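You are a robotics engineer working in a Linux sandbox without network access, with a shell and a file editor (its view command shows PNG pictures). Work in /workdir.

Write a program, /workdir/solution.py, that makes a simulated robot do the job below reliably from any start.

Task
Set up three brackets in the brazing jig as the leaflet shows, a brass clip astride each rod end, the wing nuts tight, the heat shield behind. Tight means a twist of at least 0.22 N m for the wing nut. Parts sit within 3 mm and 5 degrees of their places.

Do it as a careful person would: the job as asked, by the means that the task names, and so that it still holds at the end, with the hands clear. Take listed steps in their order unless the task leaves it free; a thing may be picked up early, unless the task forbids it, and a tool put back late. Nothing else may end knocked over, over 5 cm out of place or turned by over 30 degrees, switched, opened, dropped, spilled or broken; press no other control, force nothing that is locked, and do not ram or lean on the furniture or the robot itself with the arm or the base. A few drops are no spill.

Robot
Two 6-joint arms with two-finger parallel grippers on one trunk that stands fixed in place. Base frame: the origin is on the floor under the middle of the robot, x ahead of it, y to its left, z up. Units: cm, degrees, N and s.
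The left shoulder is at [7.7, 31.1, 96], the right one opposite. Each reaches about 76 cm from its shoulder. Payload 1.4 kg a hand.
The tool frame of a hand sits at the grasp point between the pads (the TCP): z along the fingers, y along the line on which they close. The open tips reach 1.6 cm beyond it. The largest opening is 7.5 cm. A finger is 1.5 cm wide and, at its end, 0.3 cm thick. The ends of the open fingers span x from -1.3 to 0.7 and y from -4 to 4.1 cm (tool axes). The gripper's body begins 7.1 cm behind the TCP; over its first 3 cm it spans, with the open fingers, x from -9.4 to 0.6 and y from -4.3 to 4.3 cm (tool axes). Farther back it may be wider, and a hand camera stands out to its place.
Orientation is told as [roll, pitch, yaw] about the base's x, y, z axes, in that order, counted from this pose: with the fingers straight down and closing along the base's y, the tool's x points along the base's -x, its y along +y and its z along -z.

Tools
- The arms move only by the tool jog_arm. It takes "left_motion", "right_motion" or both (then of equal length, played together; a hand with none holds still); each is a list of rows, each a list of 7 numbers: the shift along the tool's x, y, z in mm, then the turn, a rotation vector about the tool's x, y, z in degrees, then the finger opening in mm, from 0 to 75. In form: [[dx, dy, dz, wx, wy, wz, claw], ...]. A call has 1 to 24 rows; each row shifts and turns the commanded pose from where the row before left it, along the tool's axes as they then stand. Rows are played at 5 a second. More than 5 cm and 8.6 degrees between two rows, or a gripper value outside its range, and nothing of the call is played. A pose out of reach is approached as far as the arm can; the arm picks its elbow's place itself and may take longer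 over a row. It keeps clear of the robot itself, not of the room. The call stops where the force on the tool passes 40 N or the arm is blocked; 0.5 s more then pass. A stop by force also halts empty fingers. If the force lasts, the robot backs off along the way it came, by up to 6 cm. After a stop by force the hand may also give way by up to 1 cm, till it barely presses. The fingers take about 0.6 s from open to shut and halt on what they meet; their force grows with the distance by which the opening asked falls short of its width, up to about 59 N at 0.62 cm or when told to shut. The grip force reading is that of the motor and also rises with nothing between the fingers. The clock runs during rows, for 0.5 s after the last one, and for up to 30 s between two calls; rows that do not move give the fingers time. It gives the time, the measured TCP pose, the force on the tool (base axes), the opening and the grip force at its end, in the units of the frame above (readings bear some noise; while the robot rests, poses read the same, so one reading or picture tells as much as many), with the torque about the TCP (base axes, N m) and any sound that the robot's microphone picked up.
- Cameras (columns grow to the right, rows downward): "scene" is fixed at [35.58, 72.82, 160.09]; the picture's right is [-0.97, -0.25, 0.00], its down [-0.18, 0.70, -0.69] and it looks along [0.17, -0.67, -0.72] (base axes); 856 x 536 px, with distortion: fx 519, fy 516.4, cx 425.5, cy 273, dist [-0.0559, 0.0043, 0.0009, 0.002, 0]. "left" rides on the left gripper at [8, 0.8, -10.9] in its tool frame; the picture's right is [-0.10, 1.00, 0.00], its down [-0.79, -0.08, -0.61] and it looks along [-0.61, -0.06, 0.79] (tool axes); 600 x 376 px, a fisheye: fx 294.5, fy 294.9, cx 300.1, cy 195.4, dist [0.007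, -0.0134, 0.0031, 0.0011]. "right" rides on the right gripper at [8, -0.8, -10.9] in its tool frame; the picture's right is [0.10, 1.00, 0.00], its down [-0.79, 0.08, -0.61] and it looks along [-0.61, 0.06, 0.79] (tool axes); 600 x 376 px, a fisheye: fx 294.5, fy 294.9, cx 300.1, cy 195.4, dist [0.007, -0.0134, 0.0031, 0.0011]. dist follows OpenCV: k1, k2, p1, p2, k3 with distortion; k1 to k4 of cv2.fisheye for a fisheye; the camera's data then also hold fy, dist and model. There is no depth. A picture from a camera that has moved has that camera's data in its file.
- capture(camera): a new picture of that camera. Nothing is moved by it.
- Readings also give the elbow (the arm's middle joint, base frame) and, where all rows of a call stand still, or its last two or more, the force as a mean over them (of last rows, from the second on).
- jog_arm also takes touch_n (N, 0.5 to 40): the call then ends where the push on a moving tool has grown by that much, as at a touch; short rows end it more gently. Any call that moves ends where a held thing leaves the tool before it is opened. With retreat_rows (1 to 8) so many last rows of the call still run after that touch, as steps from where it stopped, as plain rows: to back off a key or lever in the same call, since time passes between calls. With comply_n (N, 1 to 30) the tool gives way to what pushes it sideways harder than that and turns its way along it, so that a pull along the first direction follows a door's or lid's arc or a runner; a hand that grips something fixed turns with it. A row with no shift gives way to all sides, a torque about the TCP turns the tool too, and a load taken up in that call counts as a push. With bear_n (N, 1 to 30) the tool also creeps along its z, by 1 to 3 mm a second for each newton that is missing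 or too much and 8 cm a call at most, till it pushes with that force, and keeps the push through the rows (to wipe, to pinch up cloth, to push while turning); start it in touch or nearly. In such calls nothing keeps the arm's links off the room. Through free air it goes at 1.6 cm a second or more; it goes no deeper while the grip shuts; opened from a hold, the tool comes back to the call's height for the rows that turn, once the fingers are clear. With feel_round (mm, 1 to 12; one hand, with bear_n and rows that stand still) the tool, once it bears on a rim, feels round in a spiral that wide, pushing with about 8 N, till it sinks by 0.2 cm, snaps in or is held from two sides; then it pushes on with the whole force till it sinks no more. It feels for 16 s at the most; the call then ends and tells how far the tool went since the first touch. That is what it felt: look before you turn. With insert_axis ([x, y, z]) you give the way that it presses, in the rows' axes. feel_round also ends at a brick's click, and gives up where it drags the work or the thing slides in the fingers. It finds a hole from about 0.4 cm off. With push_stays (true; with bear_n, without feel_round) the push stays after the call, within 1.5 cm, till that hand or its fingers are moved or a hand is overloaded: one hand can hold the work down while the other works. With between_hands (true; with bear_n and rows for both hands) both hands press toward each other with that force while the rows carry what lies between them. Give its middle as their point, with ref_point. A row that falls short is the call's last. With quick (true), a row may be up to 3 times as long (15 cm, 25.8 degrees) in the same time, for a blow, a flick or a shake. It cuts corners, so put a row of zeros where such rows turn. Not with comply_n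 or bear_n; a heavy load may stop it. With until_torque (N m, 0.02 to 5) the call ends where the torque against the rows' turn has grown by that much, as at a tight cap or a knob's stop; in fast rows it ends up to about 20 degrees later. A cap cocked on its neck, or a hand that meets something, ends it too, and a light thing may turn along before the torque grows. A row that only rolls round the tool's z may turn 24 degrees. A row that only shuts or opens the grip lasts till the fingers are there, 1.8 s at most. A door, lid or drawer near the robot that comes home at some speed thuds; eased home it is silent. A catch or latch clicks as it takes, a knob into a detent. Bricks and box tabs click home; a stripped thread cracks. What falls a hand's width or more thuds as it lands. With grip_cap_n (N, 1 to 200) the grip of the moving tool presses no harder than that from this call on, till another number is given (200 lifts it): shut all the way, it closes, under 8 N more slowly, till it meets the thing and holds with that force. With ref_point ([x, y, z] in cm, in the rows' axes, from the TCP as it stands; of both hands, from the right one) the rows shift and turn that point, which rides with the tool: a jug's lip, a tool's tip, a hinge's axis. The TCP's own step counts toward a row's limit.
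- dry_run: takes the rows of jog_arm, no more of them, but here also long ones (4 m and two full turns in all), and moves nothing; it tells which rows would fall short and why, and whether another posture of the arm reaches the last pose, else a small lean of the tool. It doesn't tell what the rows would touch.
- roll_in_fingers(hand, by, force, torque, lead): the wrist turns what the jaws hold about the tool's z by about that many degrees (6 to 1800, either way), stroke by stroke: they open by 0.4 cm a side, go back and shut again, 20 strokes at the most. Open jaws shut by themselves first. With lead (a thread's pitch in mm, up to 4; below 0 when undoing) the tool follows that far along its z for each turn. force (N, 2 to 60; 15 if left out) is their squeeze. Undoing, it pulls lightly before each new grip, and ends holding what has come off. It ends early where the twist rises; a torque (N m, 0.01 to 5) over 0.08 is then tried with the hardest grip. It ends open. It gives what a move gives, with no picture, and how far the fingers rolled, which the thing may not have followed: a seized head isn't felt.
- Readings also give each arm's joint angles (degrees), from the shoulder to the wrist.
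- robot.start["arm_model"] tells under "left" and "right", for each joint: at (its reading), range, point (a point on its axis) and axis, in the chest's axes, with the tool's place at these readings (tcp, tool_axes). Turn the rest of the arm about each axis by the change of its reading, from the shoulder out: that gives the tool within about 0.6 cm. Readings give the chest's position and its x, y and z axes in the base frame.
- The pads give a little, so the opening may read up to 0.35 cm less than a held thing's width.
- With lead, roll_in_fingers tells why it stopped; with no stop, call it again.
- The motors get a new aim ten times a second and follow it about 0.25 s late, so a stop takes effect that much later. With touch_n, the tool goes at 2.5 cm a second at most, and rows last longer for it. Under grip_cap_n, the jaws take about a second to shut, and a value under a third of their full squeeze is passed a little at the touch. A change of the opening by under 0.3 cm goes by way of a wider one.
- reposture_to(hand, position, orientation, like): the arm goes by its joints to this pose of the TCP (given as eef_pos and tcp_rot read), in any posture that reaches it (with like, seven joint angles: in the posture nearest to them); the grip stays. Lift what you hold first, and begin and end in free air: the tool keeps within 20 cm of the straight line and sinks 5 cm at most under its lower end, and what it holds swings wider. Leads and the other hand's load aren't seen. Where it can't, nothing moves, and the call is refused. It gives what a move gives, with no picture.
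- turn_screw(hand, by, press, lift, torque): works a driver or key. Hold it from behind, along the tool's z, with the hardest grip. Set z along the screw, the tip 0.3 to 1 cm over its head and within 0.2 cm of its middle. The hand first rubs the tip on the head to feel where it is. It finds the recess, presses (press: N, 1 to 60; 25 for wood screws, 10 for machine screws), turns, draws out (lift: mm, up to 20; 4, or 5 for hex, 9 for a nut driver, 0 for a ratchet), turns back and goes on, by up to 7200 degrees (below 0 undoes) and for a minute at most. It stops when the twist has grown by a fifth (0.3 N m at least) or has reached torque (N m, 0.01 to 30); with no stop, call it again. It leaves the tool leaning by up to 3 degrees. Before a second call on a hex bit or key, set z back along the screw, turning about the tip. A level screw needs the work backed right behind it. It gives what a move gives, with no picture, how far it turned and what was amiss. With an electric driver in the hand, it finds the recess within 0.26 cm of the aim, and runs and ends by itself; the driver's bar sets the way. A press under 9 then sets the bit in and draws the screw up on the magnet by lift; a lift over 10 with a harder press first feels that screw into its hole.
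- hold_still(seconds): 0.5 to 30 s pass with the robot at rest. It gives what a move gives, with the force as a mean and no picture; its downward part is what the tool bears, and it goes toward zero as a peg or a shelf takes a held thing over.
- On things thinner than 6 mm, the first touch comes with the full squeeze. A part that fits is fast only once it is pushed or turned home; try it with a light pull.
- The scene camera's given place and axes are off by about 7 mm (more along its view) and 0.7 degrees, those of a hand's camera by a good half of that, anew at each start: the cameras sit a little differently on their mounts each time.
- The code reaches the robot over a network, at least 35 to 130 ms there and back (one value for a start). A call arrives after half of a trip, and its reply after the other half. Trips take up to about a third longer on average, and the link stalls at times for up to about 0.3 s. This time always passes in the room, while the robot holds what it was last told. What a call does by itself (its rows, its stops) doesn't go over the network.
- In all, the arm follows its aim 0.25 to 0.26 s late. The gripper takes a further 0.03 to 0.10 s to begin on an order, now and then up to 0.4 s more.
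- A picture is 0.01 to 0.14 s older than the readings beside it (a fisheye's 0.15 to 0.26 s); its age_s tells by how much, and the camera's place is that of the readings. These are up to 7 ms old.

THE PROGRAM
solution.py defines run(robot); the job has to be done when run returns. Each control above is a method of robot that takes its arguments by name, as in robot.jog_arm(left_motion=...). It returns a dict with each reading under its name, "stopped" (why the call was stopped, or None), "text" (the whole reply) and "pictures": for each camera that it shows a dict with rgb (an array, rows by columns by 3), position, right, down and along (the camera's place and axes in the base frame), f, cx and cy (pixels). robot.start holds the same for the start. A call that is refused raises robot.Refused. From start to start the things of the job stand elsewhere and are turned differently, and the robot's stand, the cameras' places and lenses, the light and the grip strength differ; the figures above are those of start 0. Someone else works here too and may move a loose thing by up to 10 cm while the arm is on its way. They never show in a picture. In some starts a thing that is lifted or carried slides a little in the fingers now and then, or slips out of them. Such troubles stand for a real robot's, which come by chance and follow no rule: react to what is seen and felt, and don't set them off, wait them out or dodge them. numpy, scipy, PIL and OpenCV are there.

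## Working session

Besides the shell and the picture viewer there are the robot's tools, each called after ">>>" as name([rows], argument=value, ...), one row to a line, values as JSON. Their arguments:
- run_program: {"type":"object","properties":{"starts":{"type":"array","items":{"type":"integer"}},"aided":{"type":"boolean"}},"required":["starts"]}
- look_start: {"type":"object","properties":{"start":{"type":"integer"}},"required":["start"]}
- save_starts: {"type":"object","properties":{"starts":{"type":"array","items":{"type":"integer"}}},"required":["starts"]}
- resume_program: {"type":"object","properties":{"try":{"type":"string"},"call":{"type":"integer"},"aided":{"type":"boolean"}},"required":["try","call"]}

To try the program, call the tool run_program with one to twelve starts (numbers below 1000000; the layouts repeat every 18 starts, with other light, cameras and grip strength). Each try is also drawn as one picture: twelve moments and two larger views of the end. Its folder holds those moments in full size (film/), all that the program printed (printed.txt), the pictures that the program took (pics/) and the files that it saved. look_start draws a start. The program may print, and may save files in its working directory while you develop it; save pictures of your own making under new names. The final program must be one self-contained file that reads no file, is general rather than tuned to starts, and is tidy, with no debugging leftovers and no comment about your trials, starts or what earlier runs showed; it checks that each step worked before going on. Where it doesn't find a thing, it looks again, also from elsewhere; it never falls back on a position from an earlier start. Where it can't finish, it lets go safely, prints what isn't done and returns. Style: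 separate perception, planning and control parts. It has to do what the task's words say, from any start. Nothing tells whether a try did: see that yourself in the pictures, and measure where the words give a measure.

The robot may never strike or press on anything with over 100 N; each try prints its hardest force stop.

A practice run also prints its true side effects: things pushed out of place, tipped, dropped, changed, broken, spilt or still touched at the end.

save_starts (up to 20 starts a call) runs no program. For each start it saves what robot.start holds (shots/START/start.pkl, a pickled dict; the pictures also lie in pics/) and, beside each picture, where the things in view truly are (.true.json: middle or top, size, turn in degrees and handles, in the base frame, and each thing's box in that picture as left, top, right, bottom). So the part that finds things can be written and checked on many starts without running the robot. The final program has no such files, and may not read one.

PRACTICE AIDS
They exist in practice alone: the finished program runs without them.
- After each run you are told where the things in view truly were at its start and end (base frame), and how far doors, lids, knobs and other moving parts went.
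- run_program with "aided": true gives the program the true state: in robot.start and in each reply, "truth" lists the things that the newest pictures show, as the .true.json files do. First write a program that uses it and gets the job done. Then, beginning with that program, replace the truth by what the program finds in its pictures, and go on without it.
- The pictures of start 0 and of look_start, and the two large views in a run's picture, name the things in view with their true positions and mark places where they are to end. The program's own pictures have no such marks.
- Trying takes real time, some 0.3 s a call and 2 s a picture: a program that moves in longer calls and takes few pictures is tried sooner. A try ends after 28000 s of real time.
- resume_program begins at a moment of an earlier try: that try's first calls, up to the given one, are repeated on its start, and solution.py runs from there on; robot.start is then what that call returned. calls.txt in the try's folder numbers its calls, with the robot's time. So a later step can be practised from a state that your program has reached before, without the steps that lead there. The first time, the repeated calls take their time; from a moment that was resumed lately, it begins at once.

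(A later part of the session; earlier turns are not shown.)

```bash
cd /workdir && cat src/a_geometry.py src/b_models.py
```

```text
import collections
import functools
import itertools
import math

import cv2
import numpy as np
from scipy.optimize import linprog
from scipy.spatial import ConvexHull
from scipy.spatial.transform import Rotation

# =============================================================================
# Geometry (cm and degrees; a pose is a 4 x 4 matrix)
# =============================================================================

X, Y, Z = np.eye(3)


def rot(axis, degrees):
    """Rotation matrix about a unit axis."""
    x, y, z = axis
    k = np.array([[0, -z, y], [z, 0, -x], [-y, x, 0]], float)
    angle = math.radians(degrees)
    return np.eye(3) + math.sin(angle) * k + (1 - math.cos(angle)) * k @ k


def pose(place=(0, 0, 0), turn=None):
    out = np.eye(4)
    out[:3, 3] = place
    if turn is not None:
        out[:3, :3] = turn
    return out


def flat_pose(x, y, z, yaw=0.0):
    return pose((x, y, z), rot(Z, yaw))


def inverse(a):
    return pose(-a[:3, :3].T @ a[:3, 3], a[:3, :3].T)


def carry(a, points):
    """The points of a frame, seen from the frame in which it has the pose a."""
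    return np.asarray(points, float) @ a[:3, :3].T + a[:3, 3]


def shifted(a, shift):
    return pose(a[:3, 3] + shift, a[:3, :3])


def turned(a, turn, pivot):
    """The pose a after a turn about a point, both given in the outer frame."""
    return pose(pivot + turn @ (a[:3, 3] - pivot), turn @ a[:3, :3])


def step_pose(step):
    """Pose from a shift and a rotation vector in degrees."""
    angle = np.linalg.norm(step[3:])
    return pose(step[:3], rot(np.asarray(step[3:]) / angle, angle) if angle > 1e-9 else None)


def pose_step(a):
    return np.r_[a[:3, 3], Rotation.from_matrix(a[:3, :3]).as_rotvec(degrees=True)]


def adjoint(a):
    """Takes a small step in the axes of a pose to the same motion in the axes of the outer frame."""
    out = np.zeros((6, 6))
    out[:3, :3] = out[3:, 3:] = a[:3, :3]
    out[:3, 3:] = np.radians(np.cross(a[:3, 3], a[:3, :3].T).T)
    return out


def between(a, b, share):
    """The pose at a share of the straight way from a to b."""
    return a @ step_pose(pose_step(inverse(a) @ b) * share)


def distance(a, b):
    return float(np.linalg.norm(a[:3, 3] - b[:3, 3]))


def angle_between(a, b):
    return math.degrees(math.acos(np.clip((np.trace(a[:3, :3].T @ b[:3, :3]) - 1) / 2, -1, 1)))


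def yaw_of(a):
    return math.degrees(math.atan2(a[1, 0], a[0, 0]))


def tilt_of(a):
    return math.degrees(math.acos(np.clip(a[2, 2], -1, 1)))


def wrap(degrees, period=360.0):
    return (degrees + period / 2) % period - period / 2


def unit(v):
    v = np.asarray(v, float)
    return v / np.maximum(np.linalg.norm(v, axis=-1, keepdims=True), 1e-12)


def box(xs, ys, zs):
    return np.array(list(itertools.product(xs, ys, zs)), float)


def grid(spans, step):
    """Shifts that fill a box with the given half widths."""
    return box(*(np.arange(-round(span / step), round(span / step) + 1) * step for span in spans))


def prism(outline, low, high):
    return np.array([(x, y, z) for z in (low, high) for x, y in outline], float)


def arc(x, y, radius, first=0.0, last=360.0, count=25):
    angles = np.radians(np.linspace(first, last, count))
    return np.c_[x + radius * np.cos(angles), y + radius * np.sin(angles)]


def lathe(x, y, profile):
    """Points of a round upright body; the profile lists (radius, height)."""
    return np.array([(u, v, z) for radius, z in profile for u, v in arc(x, y, radius)[:-1]])


class Shape:
    """A rigid body made of convex pieces, with points along the edges that a camera may see."""

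    def __init__(self, spacing=0.25):
        self.spacing = spacing
        self.pieces = []
        self._edges = []

    def add(self, points, shade=0, edges=True, keep=None, crease=32.0):
        """Add a convex piece. shade is -1 if it is darker than what lies round it."""
        hull = ConvexHull(points)
        corners = hull.points[hull.vertices]
        middle = (corners.min(0) + corners.max(0)) / 2
        planes = hull.equations[np.unique(hull.equations.round(5), axis=0, return_index=True)[1]]
        self.pieces.append((planes, middle, np.linalg.norm(corners - middle, axis=1).max(), corners))
        for face, (triangle, neighbours) in enumerate(zip(hull.simplices, hull.neighbors)):
            for k, other in enumerate(neighbours):
                one, two = hull.equations[face, :3], hull.equations[other, :3]
                if edges and other > face and one @ two < 0.9999:
                    a, b = hull.points[np.delete(triangle, k)]
                    if keep is None or keep(a, b):
                        self._edges.append((a, b, one, two, one @ two < math.cos(math.radians(crease)), shade))
        return self

    def mark(self, line, normal):
        """Add a line that lies on a face, such as the rim of a hole."""
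        normal = np.array(normal, float)
        self._edges += [(a, b, normal, normal, True, 0) for a, b in zip(line, line[1:])]
        return self

    def samples(self):
        """Points, tangents, the two faces' normals, whether sharp, shade and length of edge."""
        rows = []
        for a, b, one, two, sharp, shade in self._edges:
            length = np.linalg.norm(b - a)
            count = max(1, round(length / self.spacing))
            for share in (np.arange(count) + 0.5) / count:
                rows.append((a + share * (b - a), (b - a) / length, one, two, sharp, shade, length / count))
        return [np.array(column) for column in zip(*rows)]

    def corners(self):
        return np.concatenate([piece[3] for piece in self.pieces])

    def middle(self):
        return (self.corners.min(0) + self.corners.max(0)) / 2

    def radius(self):
        return np.linalg.norm(self.corners - self.middle, axis=1).max()

    def balls(self):
        """The middles and radii of the pieces."""
        return np.array([piece[1] for piece in self.pieces]), np.array([piece[2] for piece in self.pieces])

    def hides(self, eye, points, slack=0.03):
        """Which of the points the body hides from the eye (all in its own frame)."""
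        hidden = np.zeros(len(points), bool)
        lengths = np.linalg.norm(points - eye, axis=1)
        rays = (points - eye) / lengths[:, None]
        middles, radii = self.balls
        along = rays @ (middles - eye).T
        close = (((middles - eye) ** 2).sum(1) - along ** 2 < radii ** 2) & (along - radii < lengths[:, None])
        for index in np.flatnonzero(close.any(0)):
            planes, near = self.pieces[index][0], np.flatnonzero(close[:, index] & ~hidden)
            height = planes[:, :3] @ eye + planes[:, 3] + slack
            slope = rays[near] @ planes[:, :3].T
            reach = -height / np.where(np.abs(slope) < 1e-9, 1e-9, slope)
            enter = np.where(slope < -1e-9, reach, 0).max(1)
            leave = np.where(slope >= -1e-9, reach, np.inf).min(1)
            hidden[near] = enter < np.minimum(leave, lengths[near])
        return hidden

    def gap(self, points):
        """About how far each point lies outside the body; below zero inside."""
        gaps = np.full(len(points), np.inf)
        for planes, _, _, _ in self.pieces:
            gaps = np.minimum(gaps, (points @ planes[:, :3].T + planes[:, 3]).max(1))
        return gaps

    def columns(self, where, cell):
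        """For each piece at a pose: the cells of a level grid that it covers, and its bottom and top there."""
        for planes, _, _, corners in self.pieces:
            corners, planes = carry(where, corners)[:, :2] / cell, planes @ inverse(where)
            low, high = np.ceil(corners.min(0)).astype(int), np.floor(corners.max(0)).astype(int)
            cells = np.mgrid[low[0]:high[0] + 1, low[1]:high[1] + 1].reshape(2, -1).T
            under = planes[:, 2] < -1e-6
            heights = -(cell * cells @ planes[:, :2].T + planes[:, 3]) / np.where(under, planes[:, 2], planes[:, 2] + 2e-6)
            bottom, top = heights[:, under].max(1), heights[:, ~under].min(1)
            yield cells[top > bottom], bottom[top > bottom], top[top > bottom]

    def underside(self, where, cell=0.1):
        """Points of the body's lower faces at a pose."""
        return np.concatenate([np.c_[cells * cell, bottom] for cells, bottom, _ in self.columns(where, cell)])


# =============================================================================
# Models: the things of the job, the hand and the arm
# =============================================================================

TABLE = 74.0
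BOARD = 74.9
JIG_TOP = 81.2
STATIONS = (11.5, 0.0, -11.5)
STUD_TOP = 3.7
FORK_X = 9.0
NEAREST = 17.0


def ring(x, y, radius, z):
    return np.c_[arc(x, y, radius, count=17), np.full(17, z)]


def tube(a, b, radius):
    side = unit(np.cross(b - a, Z))
    section = arc(0, 0, radius, count=17)[:-1] @ np.array([side, Z])
    return np.r_[a + section, b + section]


def jig_shape():
    shape = Shape(0.3)
    shape.add(box((-10.78, 10.78), (-16.97, 16.97), (-0.8, 0)), keep=lambda a, b: min(a[2], b[2]) > -0.1)
    shape.add(box((-11.1, 11.1), (-17.5, 17.5), (TABLE - JIG_TOP, -0.8)), edges=False)
    shape.add(box((-10.5, 10.5), (-20.0, 20.0), (TABLE - JIG_TOP, TABLE - JIG_TOP + 0.6)), edges=False)
    for y in STATIONS:
        shape.add(box((-7.97, -4.4), (y - 2.97, y + 4.17), (0, 0.76)))
        shape.add(box((-1.55, 6.4), (y - 2.57, y + 2.57), (0, 0.98)))
        shape.add([(u, v, z) for radius, z in ((2.02, 0.98), (2.02, 1.35), (1.88, 1.51))
                   for u, v in (*arc(3.02, y, radius, -90, 90, 13), (-1.55, y + radius), (-1.55, y - radius))], crease=60)
        shape.add(lathe(0, y, [(0.36, 1.51), (0.36, STUD_TOP - 0.08), (0.28, STUD_TOP)]), crease=80)
        for u, v, low, high in ((-7.38, 3.4, 0.76, 1.62), (-7.38, -0.8, 0.76, 1.62), (6.11, 0, 0.98, 2.1)):
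            shape.add(lathe(u, y + v, [(0.27, low), (0.27, low + 0.58), (0.06, high)]), crease=80)
    for side in (1, -1):
        for face in (1, -1):
            shape.add([(FORK_X + face * x, side * y, z) for y in (9.42, 11.61)
                       for x, z in ((0.69, 0), (1.0, 0), (0.69, 2.1), (1.02, 2.74))], shade=-1, crease=170)
        shape.add(box((FORK_X - 1, FORK_X + 1), (side * 11.61, side * 11.84), (0, 1.93)), shade=-1, crease=170)
    return shape


def sheet_shape():
    shape = Shape().add(prism([(2.41, 4.9), (-2.41, 4.9), (-2.41, -3.16), (2.41, -4.93)], 0, 0.2), crease=170)
    return shape.mark(ring(-1.19, 3.47, 0.34, 0.2), Z).mark(ring(-1.19, -0.74, 0.34, 0.2), Z)


def rod_shape():
    shape = Shape()
    bend = np.c_[arc(3.13, 0, 2.42, -90, 90, 11), np.full(11, 0.3)]
    for end in bend[[0, -1]]:
        shape.add(tube(end - 8.95 * X, end, 0.3), keep=lambda a, b: min(a[0], b[0]) < 0, crease=170)
    for a, b in zip(bend, bend[1:]):
        shape.add(tube(a, b, 0.3), keep=lambda p, q: np.linalg.norm(p - q) > 0.3, crease=170)
    return shape


def clip_shape():
    shape = Shape(0.12)
    for side in (1, -1):
        shape.add(box((-0.6, 0.6), (side * 0.36, side * 0.5), (0, 0.68)), keep=lambda a, b: min(a[2], b[2]) < 0.1)
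    top = [(x, side * y, z) for x in (-0.6, 0.6) for side in (1, -1) for y, z in ((0.5, 0.68), (0.465, 0.78), (0.38, 0.82))]
    return shape.add(top, keep=lambda a, b: max(a[2], b[2]) > 0.7 or abs(a[1] - b[1]) > 0.1, crease=80)


def strap_shape():
    shape = Shape(0.2).add(box((-1, 1), (-3.19, 3.19), (0.39, 1.38)),
                           keep=lambda a, b: max(a[2], b[2]) > 1 or abs(a[1] - b[1]) > 1)
    for side in (1, -1):
        shape.add(box((-1, 1), (side * 2.82, side * 3.19), (0, 0.39)), keep=lambda a, b: min(a[2], b[2]) < 0.1)
    return shape.mark(ring(0, 0, 0.46, 1.38), Z).mark(ring(0, 0, 0.46, 0.39), -Z)


def nut_shape():
    shape = Shape(0.15).add(lathe(0, 0, [(0.85, 0), (0.85, 1.03)])).mark(ring(0, 0, 0.34, 1.03), Z)
    wing = ((0.75, 0.1), (1.91, 1.19), (1.91, 1.76), (1.73, 2.04), (1.1, 2.04), (0.57, 1.03))
    for side in (1, -1):
        shape.add([(side * x, y, z) for y in (-0.19, 0.19) for x, z in wing], crease=170)
    return shape


def board_shape(blocks):
    shape = Shape(0.5).add(box((-16, 16), (-12, 12), (-0.8, 0)))
    for xs, ys, height in blocks:
        shape.add(box(xs, ys, (0, height)))
    return shape


def finger_shape(side):
    """One finger, with its pad in the plane y = 0 of the tool frame."""
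    tip = box((-0.79, 0.58), (0.06 * side, 0.3 * side), (1.6,))
    knee, root = ([(far, 0.06 * side, z), (near, 0.06 * side, z), (near, thick * side, z), (far / 2, thick * side * 0.55, z)]
                  for far, near, thick, z in ((-2.7, 0.67, 0.77, -1.29), (-4.54, 0.7, 2.0, -4.3)))
    shape = Shape(0.2)
    for points in (np.r_[tip, knee], np.r_[knee, root]):
        shape.add(points, shade=-1, keep=lambda a, b: abs(a[2] - b[2]) > 0.01 or a[2] > 1, crease=170)
    return shape.add(np.r_[root, box((-7.5, 0.8), (0, 3.0 * side), (-7.1,))], edges=False)


SHAPES = {
    "jig": jig_shape(), "sheet": sheet_shape(), "rod": rod_shape(), "clip": clip_shape(),
    "strap": strap_shape(), "nut": nut_shape(),
    "shield": Shape(0.4).add(box((-0.6, 0.6), (-11.5, 11.5), (0, 7.6))),
    "sheet board": board_shape([((13 + face * 0.65, 13 + face * 1.68), (y - 1.12, y + 1.12), 1.83)
                                for face in (1, -1) for y in (8, -8)]),
    "rod board": board_shape([((x - 0.48, x + 0.48), (-11.4, 11.4), 1.0) for x in (11.15, 2.5)]),
    "pedestal": Shape().add(box((-1.24, 1.24), (-3.57, 3.57), (-0.9, 0)), edges=False),
}
# Per part: how many, the period of its turn about the upright, and the ways in which it can lie.
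UPRIGHT = np.eye(3)
KINDS = {
    "sheet": (3, 360, [UPRIGHT, rot(X, 180)]),
    "rod": (3, 360, [UPRIGHT]),
    "clip": (6, 180, [UPRIGHT, rot(X, 90), rot(Y, 90), rot(X, 180)]),
    "strap": (3, 180, [UPRIGHT, rot(Y, 90), rot(Y, 180)]),
    "nut": (3, 180, [UPRIGHT, rot(X, 180), rot(X, 110)]),
    "shield": (1, 180, [UPRIGHT, rot(Y, 90)]),
}
FINGERS = {side: finger_shape(side) for side in (1, -1)}
PALM = Shape().add(box((-9.4, 0.9), (-4.6, 4.6), (-16.0, -6.6)), edges=False)


def hand_bodies(tool, opening):
    return [(FINGERS[side], tool @ pose((0, side * opening / 2, 0))) for side in (1, -1)] + [(PALM, tool)]


DOWN = np.diag([-1.0, 1.0, -1.0])
SHOULDERS = {"left": np.array([6.0, 30.0, 96.0]), "right": np.array([6.0, -30.0, 96.0])}
UPPER_ARM, FOREARM, ELBOW_BEND = 26.4, math.hypot(24.5, 6.0), math.degrees(math.atan2(6.0, 24.5))
WRIST_LINK, TOOL_OFFSET = 7.4, np.array([4.4, 0.0, 16.63])
JOINT_LIMITS = np.array([[-100, -40, ELBOW_BEND + 12, -88, -84, -118], [100, 100, 165, 88, 84, 118]])


def leaning(azimuth, tilt):
    """The tool's axes when its fingers lean from straight down toward an azimuth."""
    return rot(Z, azimuth) @ rot(Y, -tilt) @ DOWN


def links(joints):
    """The frames of shoulder, elbow, the two wrist joints and tool, seen from the arm's foot."""
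    frames = [pose(turn=rot(Z, joints[0])) @ pose((2, 0, 0), rot(Y, joints[1]))]
    frames.append(frames[-1] @ pose((0, 0, UPPER_ARM), rot(Y, joints[2])))
    frames.append(frames[-1] @ pose((-6.0, 0, 24.5), rot(Y, joints[3])))
    frames.append(frames[-1] @ pose((0, 0, WRIST_LINK), rot(X, -joints[4]) @ rot(Z, joints[5])))
    return frames + [frames[-1] @ pose(TOOL_OFFSET)]


def tool_pose(joints):
    return links(joints)[-1]


def joint_twists(joints):
    """For each joint a column: the step, seen from the arm's foot, by which one degree moves the tool."""
    shoulder, elbow, wrist, flange, _ = links(joints)
    points = np.array([np.zeros(3)] + [frame[:3, 3] for frame in (shoulder, elbow, wrist, flange, flange)])
    axes = np.array([Z, shoulder[:3, 1], elbow[:3, 1], wrist[:3, 1], -wrist[:3, 0], flange[:3, 2]])
    return np.c_[np.radians(np.cross(points, axes)), axes].T


def solve_joints(tools):
    """Joint angles for one tool pose or many, and how far the arm is from being stretched out."""
    turn = tools[..., :3, :3]
    wrist = tools[..., :3, 3] - turn @ TOOL_OFFSET
    swing = np.arctan2(wrist[..., 1], wrist[..., 0])
    c, s = np.cos(swing)[..., None], np.sin(swing)[..., None]
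    out, across, up = c * turn[..., 0, :] + s * turn[..., 1, :], c * turn[..., 1, :] - s * turn[..., 0, :], turn[..., 2, :]
    pitch = np.arctan2(out[..., 2], up[..., 2]) % math.tau
    radius = np.hypot(wrist[..., 0], wrist[..., 1]) - 2 - WRIST_LINK * np.sin(pitch)
    height = wrist[..., 2] - WRIST_LINK * np.cos(pitch)
    reach = np.hypot(radius, height)
    elbow = np.arccos(np.clip((reach ** 2 - UPPER_ARM ** 2 - FOREARM ** 2) / (2 * UPPER_ARM * FOREARM), -1, 1))
    lift = np.arctan2(radius, height) - np.arctan2(FOREARM * np.sin(elbow), UPPER_ARM + FOREARM * np.cos(elbow))
    elbow = elbow + math.radians(ELBOW_BEND)
    joints = [swing, lift, elbow, pitch - lift - elbow, np.arcsin(np.clip(across[..., 2], -1, 1)),
              np.arctan2(across[..., 0], across[..., 1])]
    return np.degrees(np.stack(joints, -1)), UPPER_ARM + FOREARM - reach


def room_to_limits(joints, slack):
    """Degrees to the nearest limit of a joint, the stretched elbow among them; below zero beyond it."""
    room = np.minimum(joints - JOINT_LIMITS[0], JOINT_LIMITS[1] - joints).min(-1)
    return np.where(slack > 0, room, 10 * slack - 10)
```

```bash
cd /workdir && cat src/c_vision.py src/d_belief.py
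```

```text
# =============================================================================
# Perception: pictures, and fitting the edges of known shapes to them
# =============================================================================

class Picture:
    """One camera picture with its lens."""

    DIRECTIONS = 8

    def __init__(self, data):
        self.rgb = np.asarray(data["rgb"], np.float32)
        self.focal = np.array([data["f"], data.get("fy", data["f"])], float)
        self.centre = np.array([data["cx"], data["cy"]], float)
        self.dist = np.asarray(data.get("dist", np.zeros(5)), float)
        self.fisheye = data.get("model") == "fisheye"
        axes = Rotation.from_matrix(np.array([data["right"], data["down"], data["along"]], float).T)
        self.told = pose(data["position"], axes.as_matrix())
        self.size = np.array(self.rgb.shape[1::-1])
        self.rgb *= 170.0 / max(np.percentile(self.rgb.max(2), 90), 30.0)
        self.smooth = cv2.GaussianBlur(self.rgb, (0, 0), 0.6)
        self.slopes = [cv2.Sobel(self.smooth, cv2.CV_32F, *order, scale=0.125) for order in ((1, 0), (0, 1))]
        self._ridges = {}

    def pixels(self, points):
        """Where points of the camera's frame show."""
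        x, y, z = np.moveaxis(points, -1, 0)
        k = self.dist.tolist()
        if self.fisheye:
            radius = np.maximum(np.hypot(x, y), 1e-9)
            angle = np.arctan2(radius, z)
            a = angle * angle
            scale = angle * (1 + a * (k[0] + a * (k[1] + a * (k[2] + a * k[3])))) / radius
            return np.stack([x * scale, y * scale], -1) * self.focal + self.centre
        x, y = x / np.maximum(z, 1e-3), y / np.maximum(z, 1e-3)
        a = np.minimum(x * x + y * y, 2.0)
        scale = 1 + a * (k[0] + a * (k[1] + a * k[4]))
        return np.stack([x * scale + 2 * k[2] * x * y + k[3] * (a + 2 * x * x),
                         y * scale + 2 * k[3] * x * y + k[2] * (a + 2 * y * y)], -1) * self.focal + self.centre

    def covers(self, pixels, margin=3.0):
        inside = ((pixels > margin) & (pixels < self.size - 1 - margin)).all(-1)
        if self.fisheye:
            inside &= np.linalg.norm(pixels - self.centre, axis=-1) < 1.0 * self.focal[0] - margin
        return inside

    @staticmethod
    def sample(image, pixels):
        maps = pixels.astype(np.float32)
        return cv2.remap(image, maps[..., 0], maps[..., 1], cv2.INTER_LINEAR, borderMode=cv2.BORDER_REPLICATE)

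    def ridges(self, blur):
        """For each of some directions, how much of an edge across it lies near each pixel."""
        if not self._ridges:
            light = cv2.GaussianBlur(self.smooth.mean(2), (0, 0), 2.0) + 40.0
            gx, gy = self.slopes
            xx, xy, yy = (cv2.transform(a * b, np.ones((1, 3))) for a, b in ((gx, gx), (gx, gy), (gy, gy)))
            blind = ~self.covers(np.moveaxis(np.indices(self.size[::-1])[::-1], 0, -1))
            self._ridges[0] = []
            for angle in np.arange(self.DIRECTIONS) * math.pi / self.DIRECTIONS:
                c, s = math.cos(angle), math.sin(angle)
                across = np.maximum(c * c * xx + 2 * c * s * xy + s * s * yy, 0)
                edge = np.maximum(np.sqrt(across) - 1.5 * np.sqrt(np.maximum(xx + yy - across, 0)), 0) / light
                edge = edge / (edge + 0.06)
                edge[blind] = 0
                self._ridges[0].append(edge - 0.7 * cv2.blur(edge, (25, 25)))
        if blur not in self._ridges:
            self._ridges[blur] = np.array([cv2.GaussianBlur(edge, (0, 0), blur) for edge in self._ridges[0]])
        return self._ridges[blur]


class Outline:
    """The edge points of some bodies that a picture should show.

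    bodies and screens list (shape, pose) in a frame of the caller's choice, and camera is the
    camera's pose in that frame. Screens only hide things. A step is a shift of the bodies and a
    turn about the middle of the points.
    """

    def __init__(self, picture, camera, bodies, screens=()):
        self.picture, self.view = picture, inverse(camera)
        eye = camera[:3, 3]
        columns = []
        for shape, where in bodies:
            points, tangents, one, two, sharp, shade, length = shape.samples
            to_eye = unit(carry(inverse(where), eye) - points)
            faces = np.c_[(one * to_eye).sum(1), (two * to_eye).sum(1)]
            rim = (faces > 0).sum(1) == 1
            seen = rim | (sharp & (faces.min(1) > 0.08))
            turn = where[:3, :3].T
            columns.append((carry(where, points[seen]), tangents[seen] @ turn, (one + two)[seen] @ turn,
                            (shade * rim)[seen], length[seen]))
        columns = [np.concatenate(column) for column in zip(*columns)]
        ahead = carry(self.view, columns[0])
        keep = np.flatnonzero(picture.covers(picture.pixels(ahead)) & (ahead[:, 2] > 1))
        for group, slack in ((screens, -0.05), (bodies, 0.03)):
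            for shape, where in group:
                back = inverse(where)
                keep = keep[~shape.hides(carry(back, eye), carry(back, columns[0][keep]), slack)]
        self.points, self.tangents, self.outward, self.shade, self.lengths = (column[keep] for column in columns)
        self.middle = self.points.mean(0) if len(keep) else np.zeros(3)
        self.place(np.zeros(6))

    def motion(self, step):
        """A step as a change of pose."""
        return pose(self.middle) @ step_pose(step) @ pose(-self.middle)

    def place(self, step):
        """Find the points' pixels and normals after a step, and how a further step moves them."""
        view = self.view @ self.motion(step)
        ahead = carry(view, self.points)
        self.pixels = self.picture.pixels(ahead)
        slopes = (self.picture.pixels(ahead[:, None] + 0.01 * view[:3, :3].T) - self.pixels[:, None]) / 0.01
        along, out = (np.einsum("nk,nkp->np", vectors, slopes) for vectors in (self.tangents, self.outward))
        self.normals = unit(along)[:, ::-1] * (1, -1)
        self.normals *= np.where((self.normals * out).sum(1) < 0, -1, 1)[:, None]
        self.weights = np.minimum(np.linalg.norm(along, axis=1) * self.lengths / 4.0, 1.0)
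        self.size = self.weights.sum()
        pull = np.einsum("nkp,np->nk", slopes, self.normals)
        self.rows = np.c_[pull, np.radians(np.cross(self.points - self.middle, pull))]

    def measure(self, span):
        """How far along its normal each point finds an edge (pixels), and how clear that is (0 to 1)."""
        picture = self.picture
        steps = np.arange(-math.ceil(span) - 1, math.ceil(span) + 1.1, 0.5)
        spots = self.pixels[:, None] + steps[:, None] * self.normals[:, None]
        gx, gy = (picture.sample(s, spots) for s in picture.slopes)
        nx, ny = self.normals[:, 0, None, None], self.normals[:, 1, None, None]
        across, along = gx * nx + gy * ny, gy * nx - gx * ny
        strength = np.linalg.norm(across, axis=2)
        light = picture.sample(picture.smooth, spots).mean(2) + 40.0
        clear = np.maximum(strength - np.linalg.norm(along, axis=2), 0) / light
        clear[across.sum(2) * self.shade[:, None] > 0] = 0
        clear = clear / (clear + 0.05)
        peak = (strength[:, 1:-1] >= strength[:, :-2]) & (strength[:, 1:-1] > strength[:, 2:])
        merit = peak * clear[:, 1:-1] * np.exp(-0.5 * (steps[1:-1] / (0.6 * span)) ** 2)
        rows, best = np.arange(len(spots)), merit.argmax(1) + 1
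        before, at, after = (strength[rows, best + k] for k in (-1, 0, 1))
        offsets = steps[best] + 0.25 * np.clip((before - after) / np.minimum(before - 2 * at + after, -1e-6), -1, 1)
        return offsets, clear[rows, best] * (merit.max(1) > 0)

    def support(self):
        """For each point, how well the picture bears it out (0 to 1)."""
        offsets, clear = self.measure(2.5)
        return np.minimum(clear / 0.5, 1) * np.exp(-0.5 * offsets ** 2)

    def match(self, steps, blur, most=100):
        """How well the picture's edges match after each of many steps, or of many plain shifts."""
        picture, turn = self.picture, self.view[:3, :3]
        chosen = np.searchsorted(np.cumsum(self.weights) / self.size, (np.arange(most) + 0.5) / most)
        angles = np.arctan2(self.normals[chosen, 1], self.normals[chosen, 0])
        layers = np.round(angles / math.pi * picture.DIRECTIONS).astype(int) % picture.DIRECTIONS
        arms = (self.points[chosen] - self.middle).astype(np.float32)
        maps, scores = picture.ridges(blur), []
        for part in np.array_split(steps, 1 + len(steps) // 1000):
            turns = turn @ Rotation.from_rotvec(part[:, 3:], degrees=True).as_matrix() if part.shape[1] > 3 else turn[None]
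            points = arms @ turns.transpose(0, 2, 1).astype(np.float32)
            points = points + carry(self.view, self.middle + part[:, :3]).astype(np.float32)[:, None]
            spots = np.clip(np.rint(picture.pixels(points)), 0, picture.size - 1).astype(int)
            scores.append(maps[layers, spots[..., 1], spots[..., 0]].mean(1))
        return np.concatenate(scores)

    def guesses(self, spread, count):
        """Some distinct steps that match well, given the covariance of the step."""
        moves = np.sqrt(self.weights / self.size)[:, None] * self.rows
        metric = moves.T @ moves
        doubt = math.sqrt(np.trace(metric @ spread))
        if doubt < 1.0:
            return []
        blurs = (4.0, 4.0, 2.0, 2.0, 1.0) if doubt > 6 and self.size > 40 else (2.0, 2.0, 1.0, 1.0)
        random = np.random.default_rng(0)
        normal = random.normal(size=(int(np.clip(60 * doubt ** 2, 300, 5000)), 6))
        steps = 1.3 * normal @ np.linalg.cholesky(spread + 1e-9 * np.eye(6)).T
        scores = self.match(steps, blurs[0], 60) - 0.001 * (normal ** 2).sum(1)
        # What is still in doubt once the outline is placed to within a few pixels.
        rest = spread - spread @ np.linalg.solve(metric @ spread + (2 * blurs[0]) ** 2 * np.eye(6), metric @ spread)
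        found = []
        for _ in range(count if doubt > 3 else 1):
            step, cloud = steps[scores.argmax()], (rest + rest.T) / 2
            scores[np.einsum("ni,ij,nj->n", steps - step, metric, steps - step) < (2 * blurs[0]) ** 2] = -np.inf
            for blur in blurs:
                tries = np.r_[[step], random.multivariate_normal(step, cloud, 200)]
                best = tries[np.argsort(-self.match(tries, blur, 80))[:16]]
                step, cloud = best.mean(0), 0.8 * np.cov(best.T) + 0.2 * cloud
            found.append(step)
        return found


class Fit:
    """Where a picture shows some bodies that were expected, within a covariance, at their given poses.

    motion takes them from there to where they are seen. information and pull tell, for steps
    about the anchor, how firmly the picture holds them there and which way it still draws them.
    """

    EDGE_NOISE = 0.6
    MODEL_NOISE = 0.02

    def __init__(self, picture, camera, bodies, screens, spread, motion):
        back = inverse(motion)
        self.outline = outline = Outline(picture, back @ camera, bodies, [(s, back @ w) for s, w in screens])
        self.support = self.merit = 0.0
        if outline.size < 4:
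            return
        self.anchor = pose(outline.middle)
        to_anchor = adjoint(inverse(self.anchor))
        spread = to_anchor @ spread @ to_anchor.T
        expected, step = pose_step(inverse(self.anchor) @ back @ self.anchor), np.zeros(6)
        for span in (4.0, 3.0, 3.0, 2.0, 2.0):
            offsets, clear = outline.measure(span)
            weights = outline.weights * clear / (1 + (offsets / (0.3 * span)) ** 2) ** 2 / self.EDGE_NOISE ** 2
            held = outline.rows.T @ (outline.rows * weights[:, None])
            pull = outline.rows.T @ (weights * offsets) + held @ step
            strain = np.linalg.solve(np.eye(6) + held @ spread, pull - held @ expected)
            step = expected + spread @ strain
            outline.place(step)
        extent = math.sqrt(((outline.points - outline.middle) ** 2).sum(1).mean())
        floor = np.repeat((self.MODEL_NOISE, math.degrees(self.MODEL_NOISE / extent)), 3) ** 2
        soften = np.linalg.inv(np.eye(6) + held * floor)
        self.motion = motion @ outline.motion(step)
        self.information, self.pull = soften @ held, soften @ (pull - held @ step)
        self.surprise = float(strain @ spread @ strain)
        self.support = float(outline.support() @ outline.weights / outline.size)
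        self.merit = self.support - 0.004 * self.surprise


def best_fit(picture, camera, bodies, screens, spread, guesses=3):
    """The best Fit from the expected pose and from some guesses; None if too little is in view."""
    outline = Outline(picture, camera, bodies, screens)
    if outline.size < 6:
        return None
    to_middle = adjoint(pose(-outline.middle))
    steps = [np.zeros(6)] + outline.guesses(to_middle @ spread @ to_middle.T, guesses)
    fits = [Fit(picture, camera, bodies, screens, spread, outline.motion(step)) for step in steps]
    return max(fits, key=lambda fit: fit.merit)


# =============================================================================
# Perception: one Kalman filter over the errors of the arms, the cameras and the things
# =============================================================================

def spread_of(shift, turn):
    """Covariance of a step, from standard deviations (one or three each) of its shift and turn."""
    return np.diag(np.r_[np.broadcast_to(shift, 3), np.broadcast_to(turn, 3)].astype(float) ** 2)


class Belief:
    """The joint covariance of the errors of all frames."""

    def __init__(self):
        self.frames = []
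        self.cov = np.zeros((0, 0))

    def join(self, frame):
        self.frames.append(frame)
        self.cov = np.pad(self.cov, (0, 6))
        return slice(len(self.cov) - 6, len(self.cov))

    def learn(self, frame, anchor, observer, seen, information, pull=np.zeros(6)):
        """Take in that an anchor on a frame has the pose seen in the frame of an observer."""
        total = np.zeros(len(self.cov))
        for _ in range(3):
            back = inverse(frame.pose @ anchor)
            rows = adjoint(back) @ (frame.twists() - observer.twists())
            gain = np.linalg.solve(np.eye(6) + rows @ self.cov @ rows.T @ information, rows @ self.cov).T
            miss = pose_step(back @ observer.pose @ seen)
            change = gain @ (information @ (miss + rows @ total) + pull) - total
            total += change
            for other in self.frames:
                other.correct(change[other.span])
            if np.abs(change).max() < 0.3:
                break
        self.cov -= gain @ information @ rows @ self.cov
        self.cov = (self.cov + self.cov.T) / 2


class Frame:
    """An uncertain pose in a parent frame; its error is a step in its own axes."""

    def __init__(self, belief, parent, local, spread):
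        self.belief, self.parent, self.local = belief, parent, local
        self.span = belief.join(self)
        belief.cov[self.span, self.span] = spread

    @property
    def pose(self):
        return self.local if self.parent is None else self.parent.pose @ self.local

    def correct(self, step):
        if step.any():
            self.local = self.local @ step_pose(step)

    def own_twists(self):
        return adjoint(self.pose)

    def twists(self):
        """How each error of the belief moves this frame, as a step in the base frame."""
        rows = np.zeros((6, len(self.belief.cov))) if self.parent is None else self.parent.twists()
        rows[:, self.span] = self.own_twists()
        return rows

    def spread(self, observer):
        """The covariance of this frame's pose against another's, in its own axes."""
        rows = adjoint(inverse(self.pose)) @ (self.twists() - observer.twists())
        return rows @ self.belief.cov @ rows.T

    def loosen(self, spread, axes=None, keep=1.0):
        """Allow for a chance motion, given about a pose of the base frame; keep is what stays of the old error."""
        to_own = np.eye(6) if axes is None else adjoint(inverse(self.pose) @ axes)
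        self.belief.cov[self.span] *= keep
        self.belief.cov[:, self.span] *= keep
        self.belief.cov[self.span, self.span] += to_own @ spread @ to_own.T

    def attach(self, parent):
        """Ride on another frame from now on."""
        rows, cov = adjoint(inverse(self.pose)) @ (self.twists() - parent.twists()), self.belief.cov
        cov[self.span] = rows @ cov
        cov[:, self.span] = cov @ rows.T
        self.local, self.parent = inverse(parent.pose) @ self.pose, parent

    def pin(self, where, spread, observer, axes=None):
        """Take in that the frame is at a pose, within a covariance about some axes, against an observer."""
        axes = where if axes is None else axes
        self.belief.learn(self, inverse(where) @ axes, observer, inverse(observer.pose) @ axes, np.linalg.inv(spread))


class Joints(Frame):
    """The tool as the joint readings give it; its errors are the offsets of those readings."""

    def __init__(self, belief, base):
        super().__init__(belief, base, None, np.diag([0.5, 0.7, 0.7, 3.5, 3.5, 3.5]) ** 2)
        self.readings, self.offsets = np.zeros(6), np.zeros(6)
        self.correct(np.zeros(6))

    def correct(self, step):
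        self.offsets = self.offsets + step
        self.local = tool_pose(self.readings + self.offsets)

    def own_twists(self):
        return adjoint(self.parent.pose) @ joint_twists(self.readings + self.offsets)


class Thing(Frame):
    """A part or a fixture."""

    def __init__(self, belief, parent, kind, local, spread):
        super().__init__(belief, parent, local, spread)
        self.kind, self.shape = kind, SHAPES[kind]
        self.seat = None

    @property
    def centre(self):
        return carry(self.pose, self.shape.middle)

    @property
    def body(self):
        return self.shape, self.pose


class Hand:
    """What is believed of one arm: where its tool and camera truly are at given readings."""

    PLAY = spread_of(0.08, 0.22)

    def __init__(self, belief, floor, side, start):
        self.side = side
        self.base = Frame(belief, floor, pose(SHOULDERS[side]), spread_of((1.5, 1.5, 1.0), (0.4, 0.4, 0.8)))
        self.joints = Joints(belief, self.base)
        self.tool = Frame(belief, self.joints, np.eye(4), self.PLAY)
        self.take(start)
        mount = inverse(self.tool.pose) @ Picture(start["pictures"][side]).told
        self.camera = Frame(belief, self.tool, mount, spread_of(0.45, 0.45))

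    def take(self, reply):
        """Take the readings of a reply. The play of the joints changes as they move."""
        turn = Rotation.from_euler("xyz", reply[self.side + "_tcp_rot"], degrees=True).as_matrix() @ DOWN
        readings = solve_joints(pose(reply[self.side + "_eef_pos"] - SHOULDERS[self.side], turn))[0]
        moved = np.linalg.norm(readings - self.joints.readings)
        keep = math.exp(-moved / 15.0 - min(moved, 0.5) / 10.0)
        self.tool.local = step_pose(keep * pose_step(self.tool.local))
        self.tool.loosen((1 - keep ** 2) * self.PLAY, keep=keep)
        self.joints.readings = readings
        self.joints.correct(np.zeros(6))
        self.opening = reply[self.side + "_gripper_width"]

    def tool_at(self, readings):
        return self.base.pose @ tool_pose(readings + self.joints.offsets) @ self.tool.local

    def readings_for(self, tools):
        """The readings at which the tool truly has a pose (or many), and the room left to the arm's limits."""
        joints, slack = solve_joints(inverse(self.base.pose) @ tools @ inverse(self.tool.local))
        readings = joints - self.joints.offsets
        return readings, room_to_limits(readings, slack)
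```

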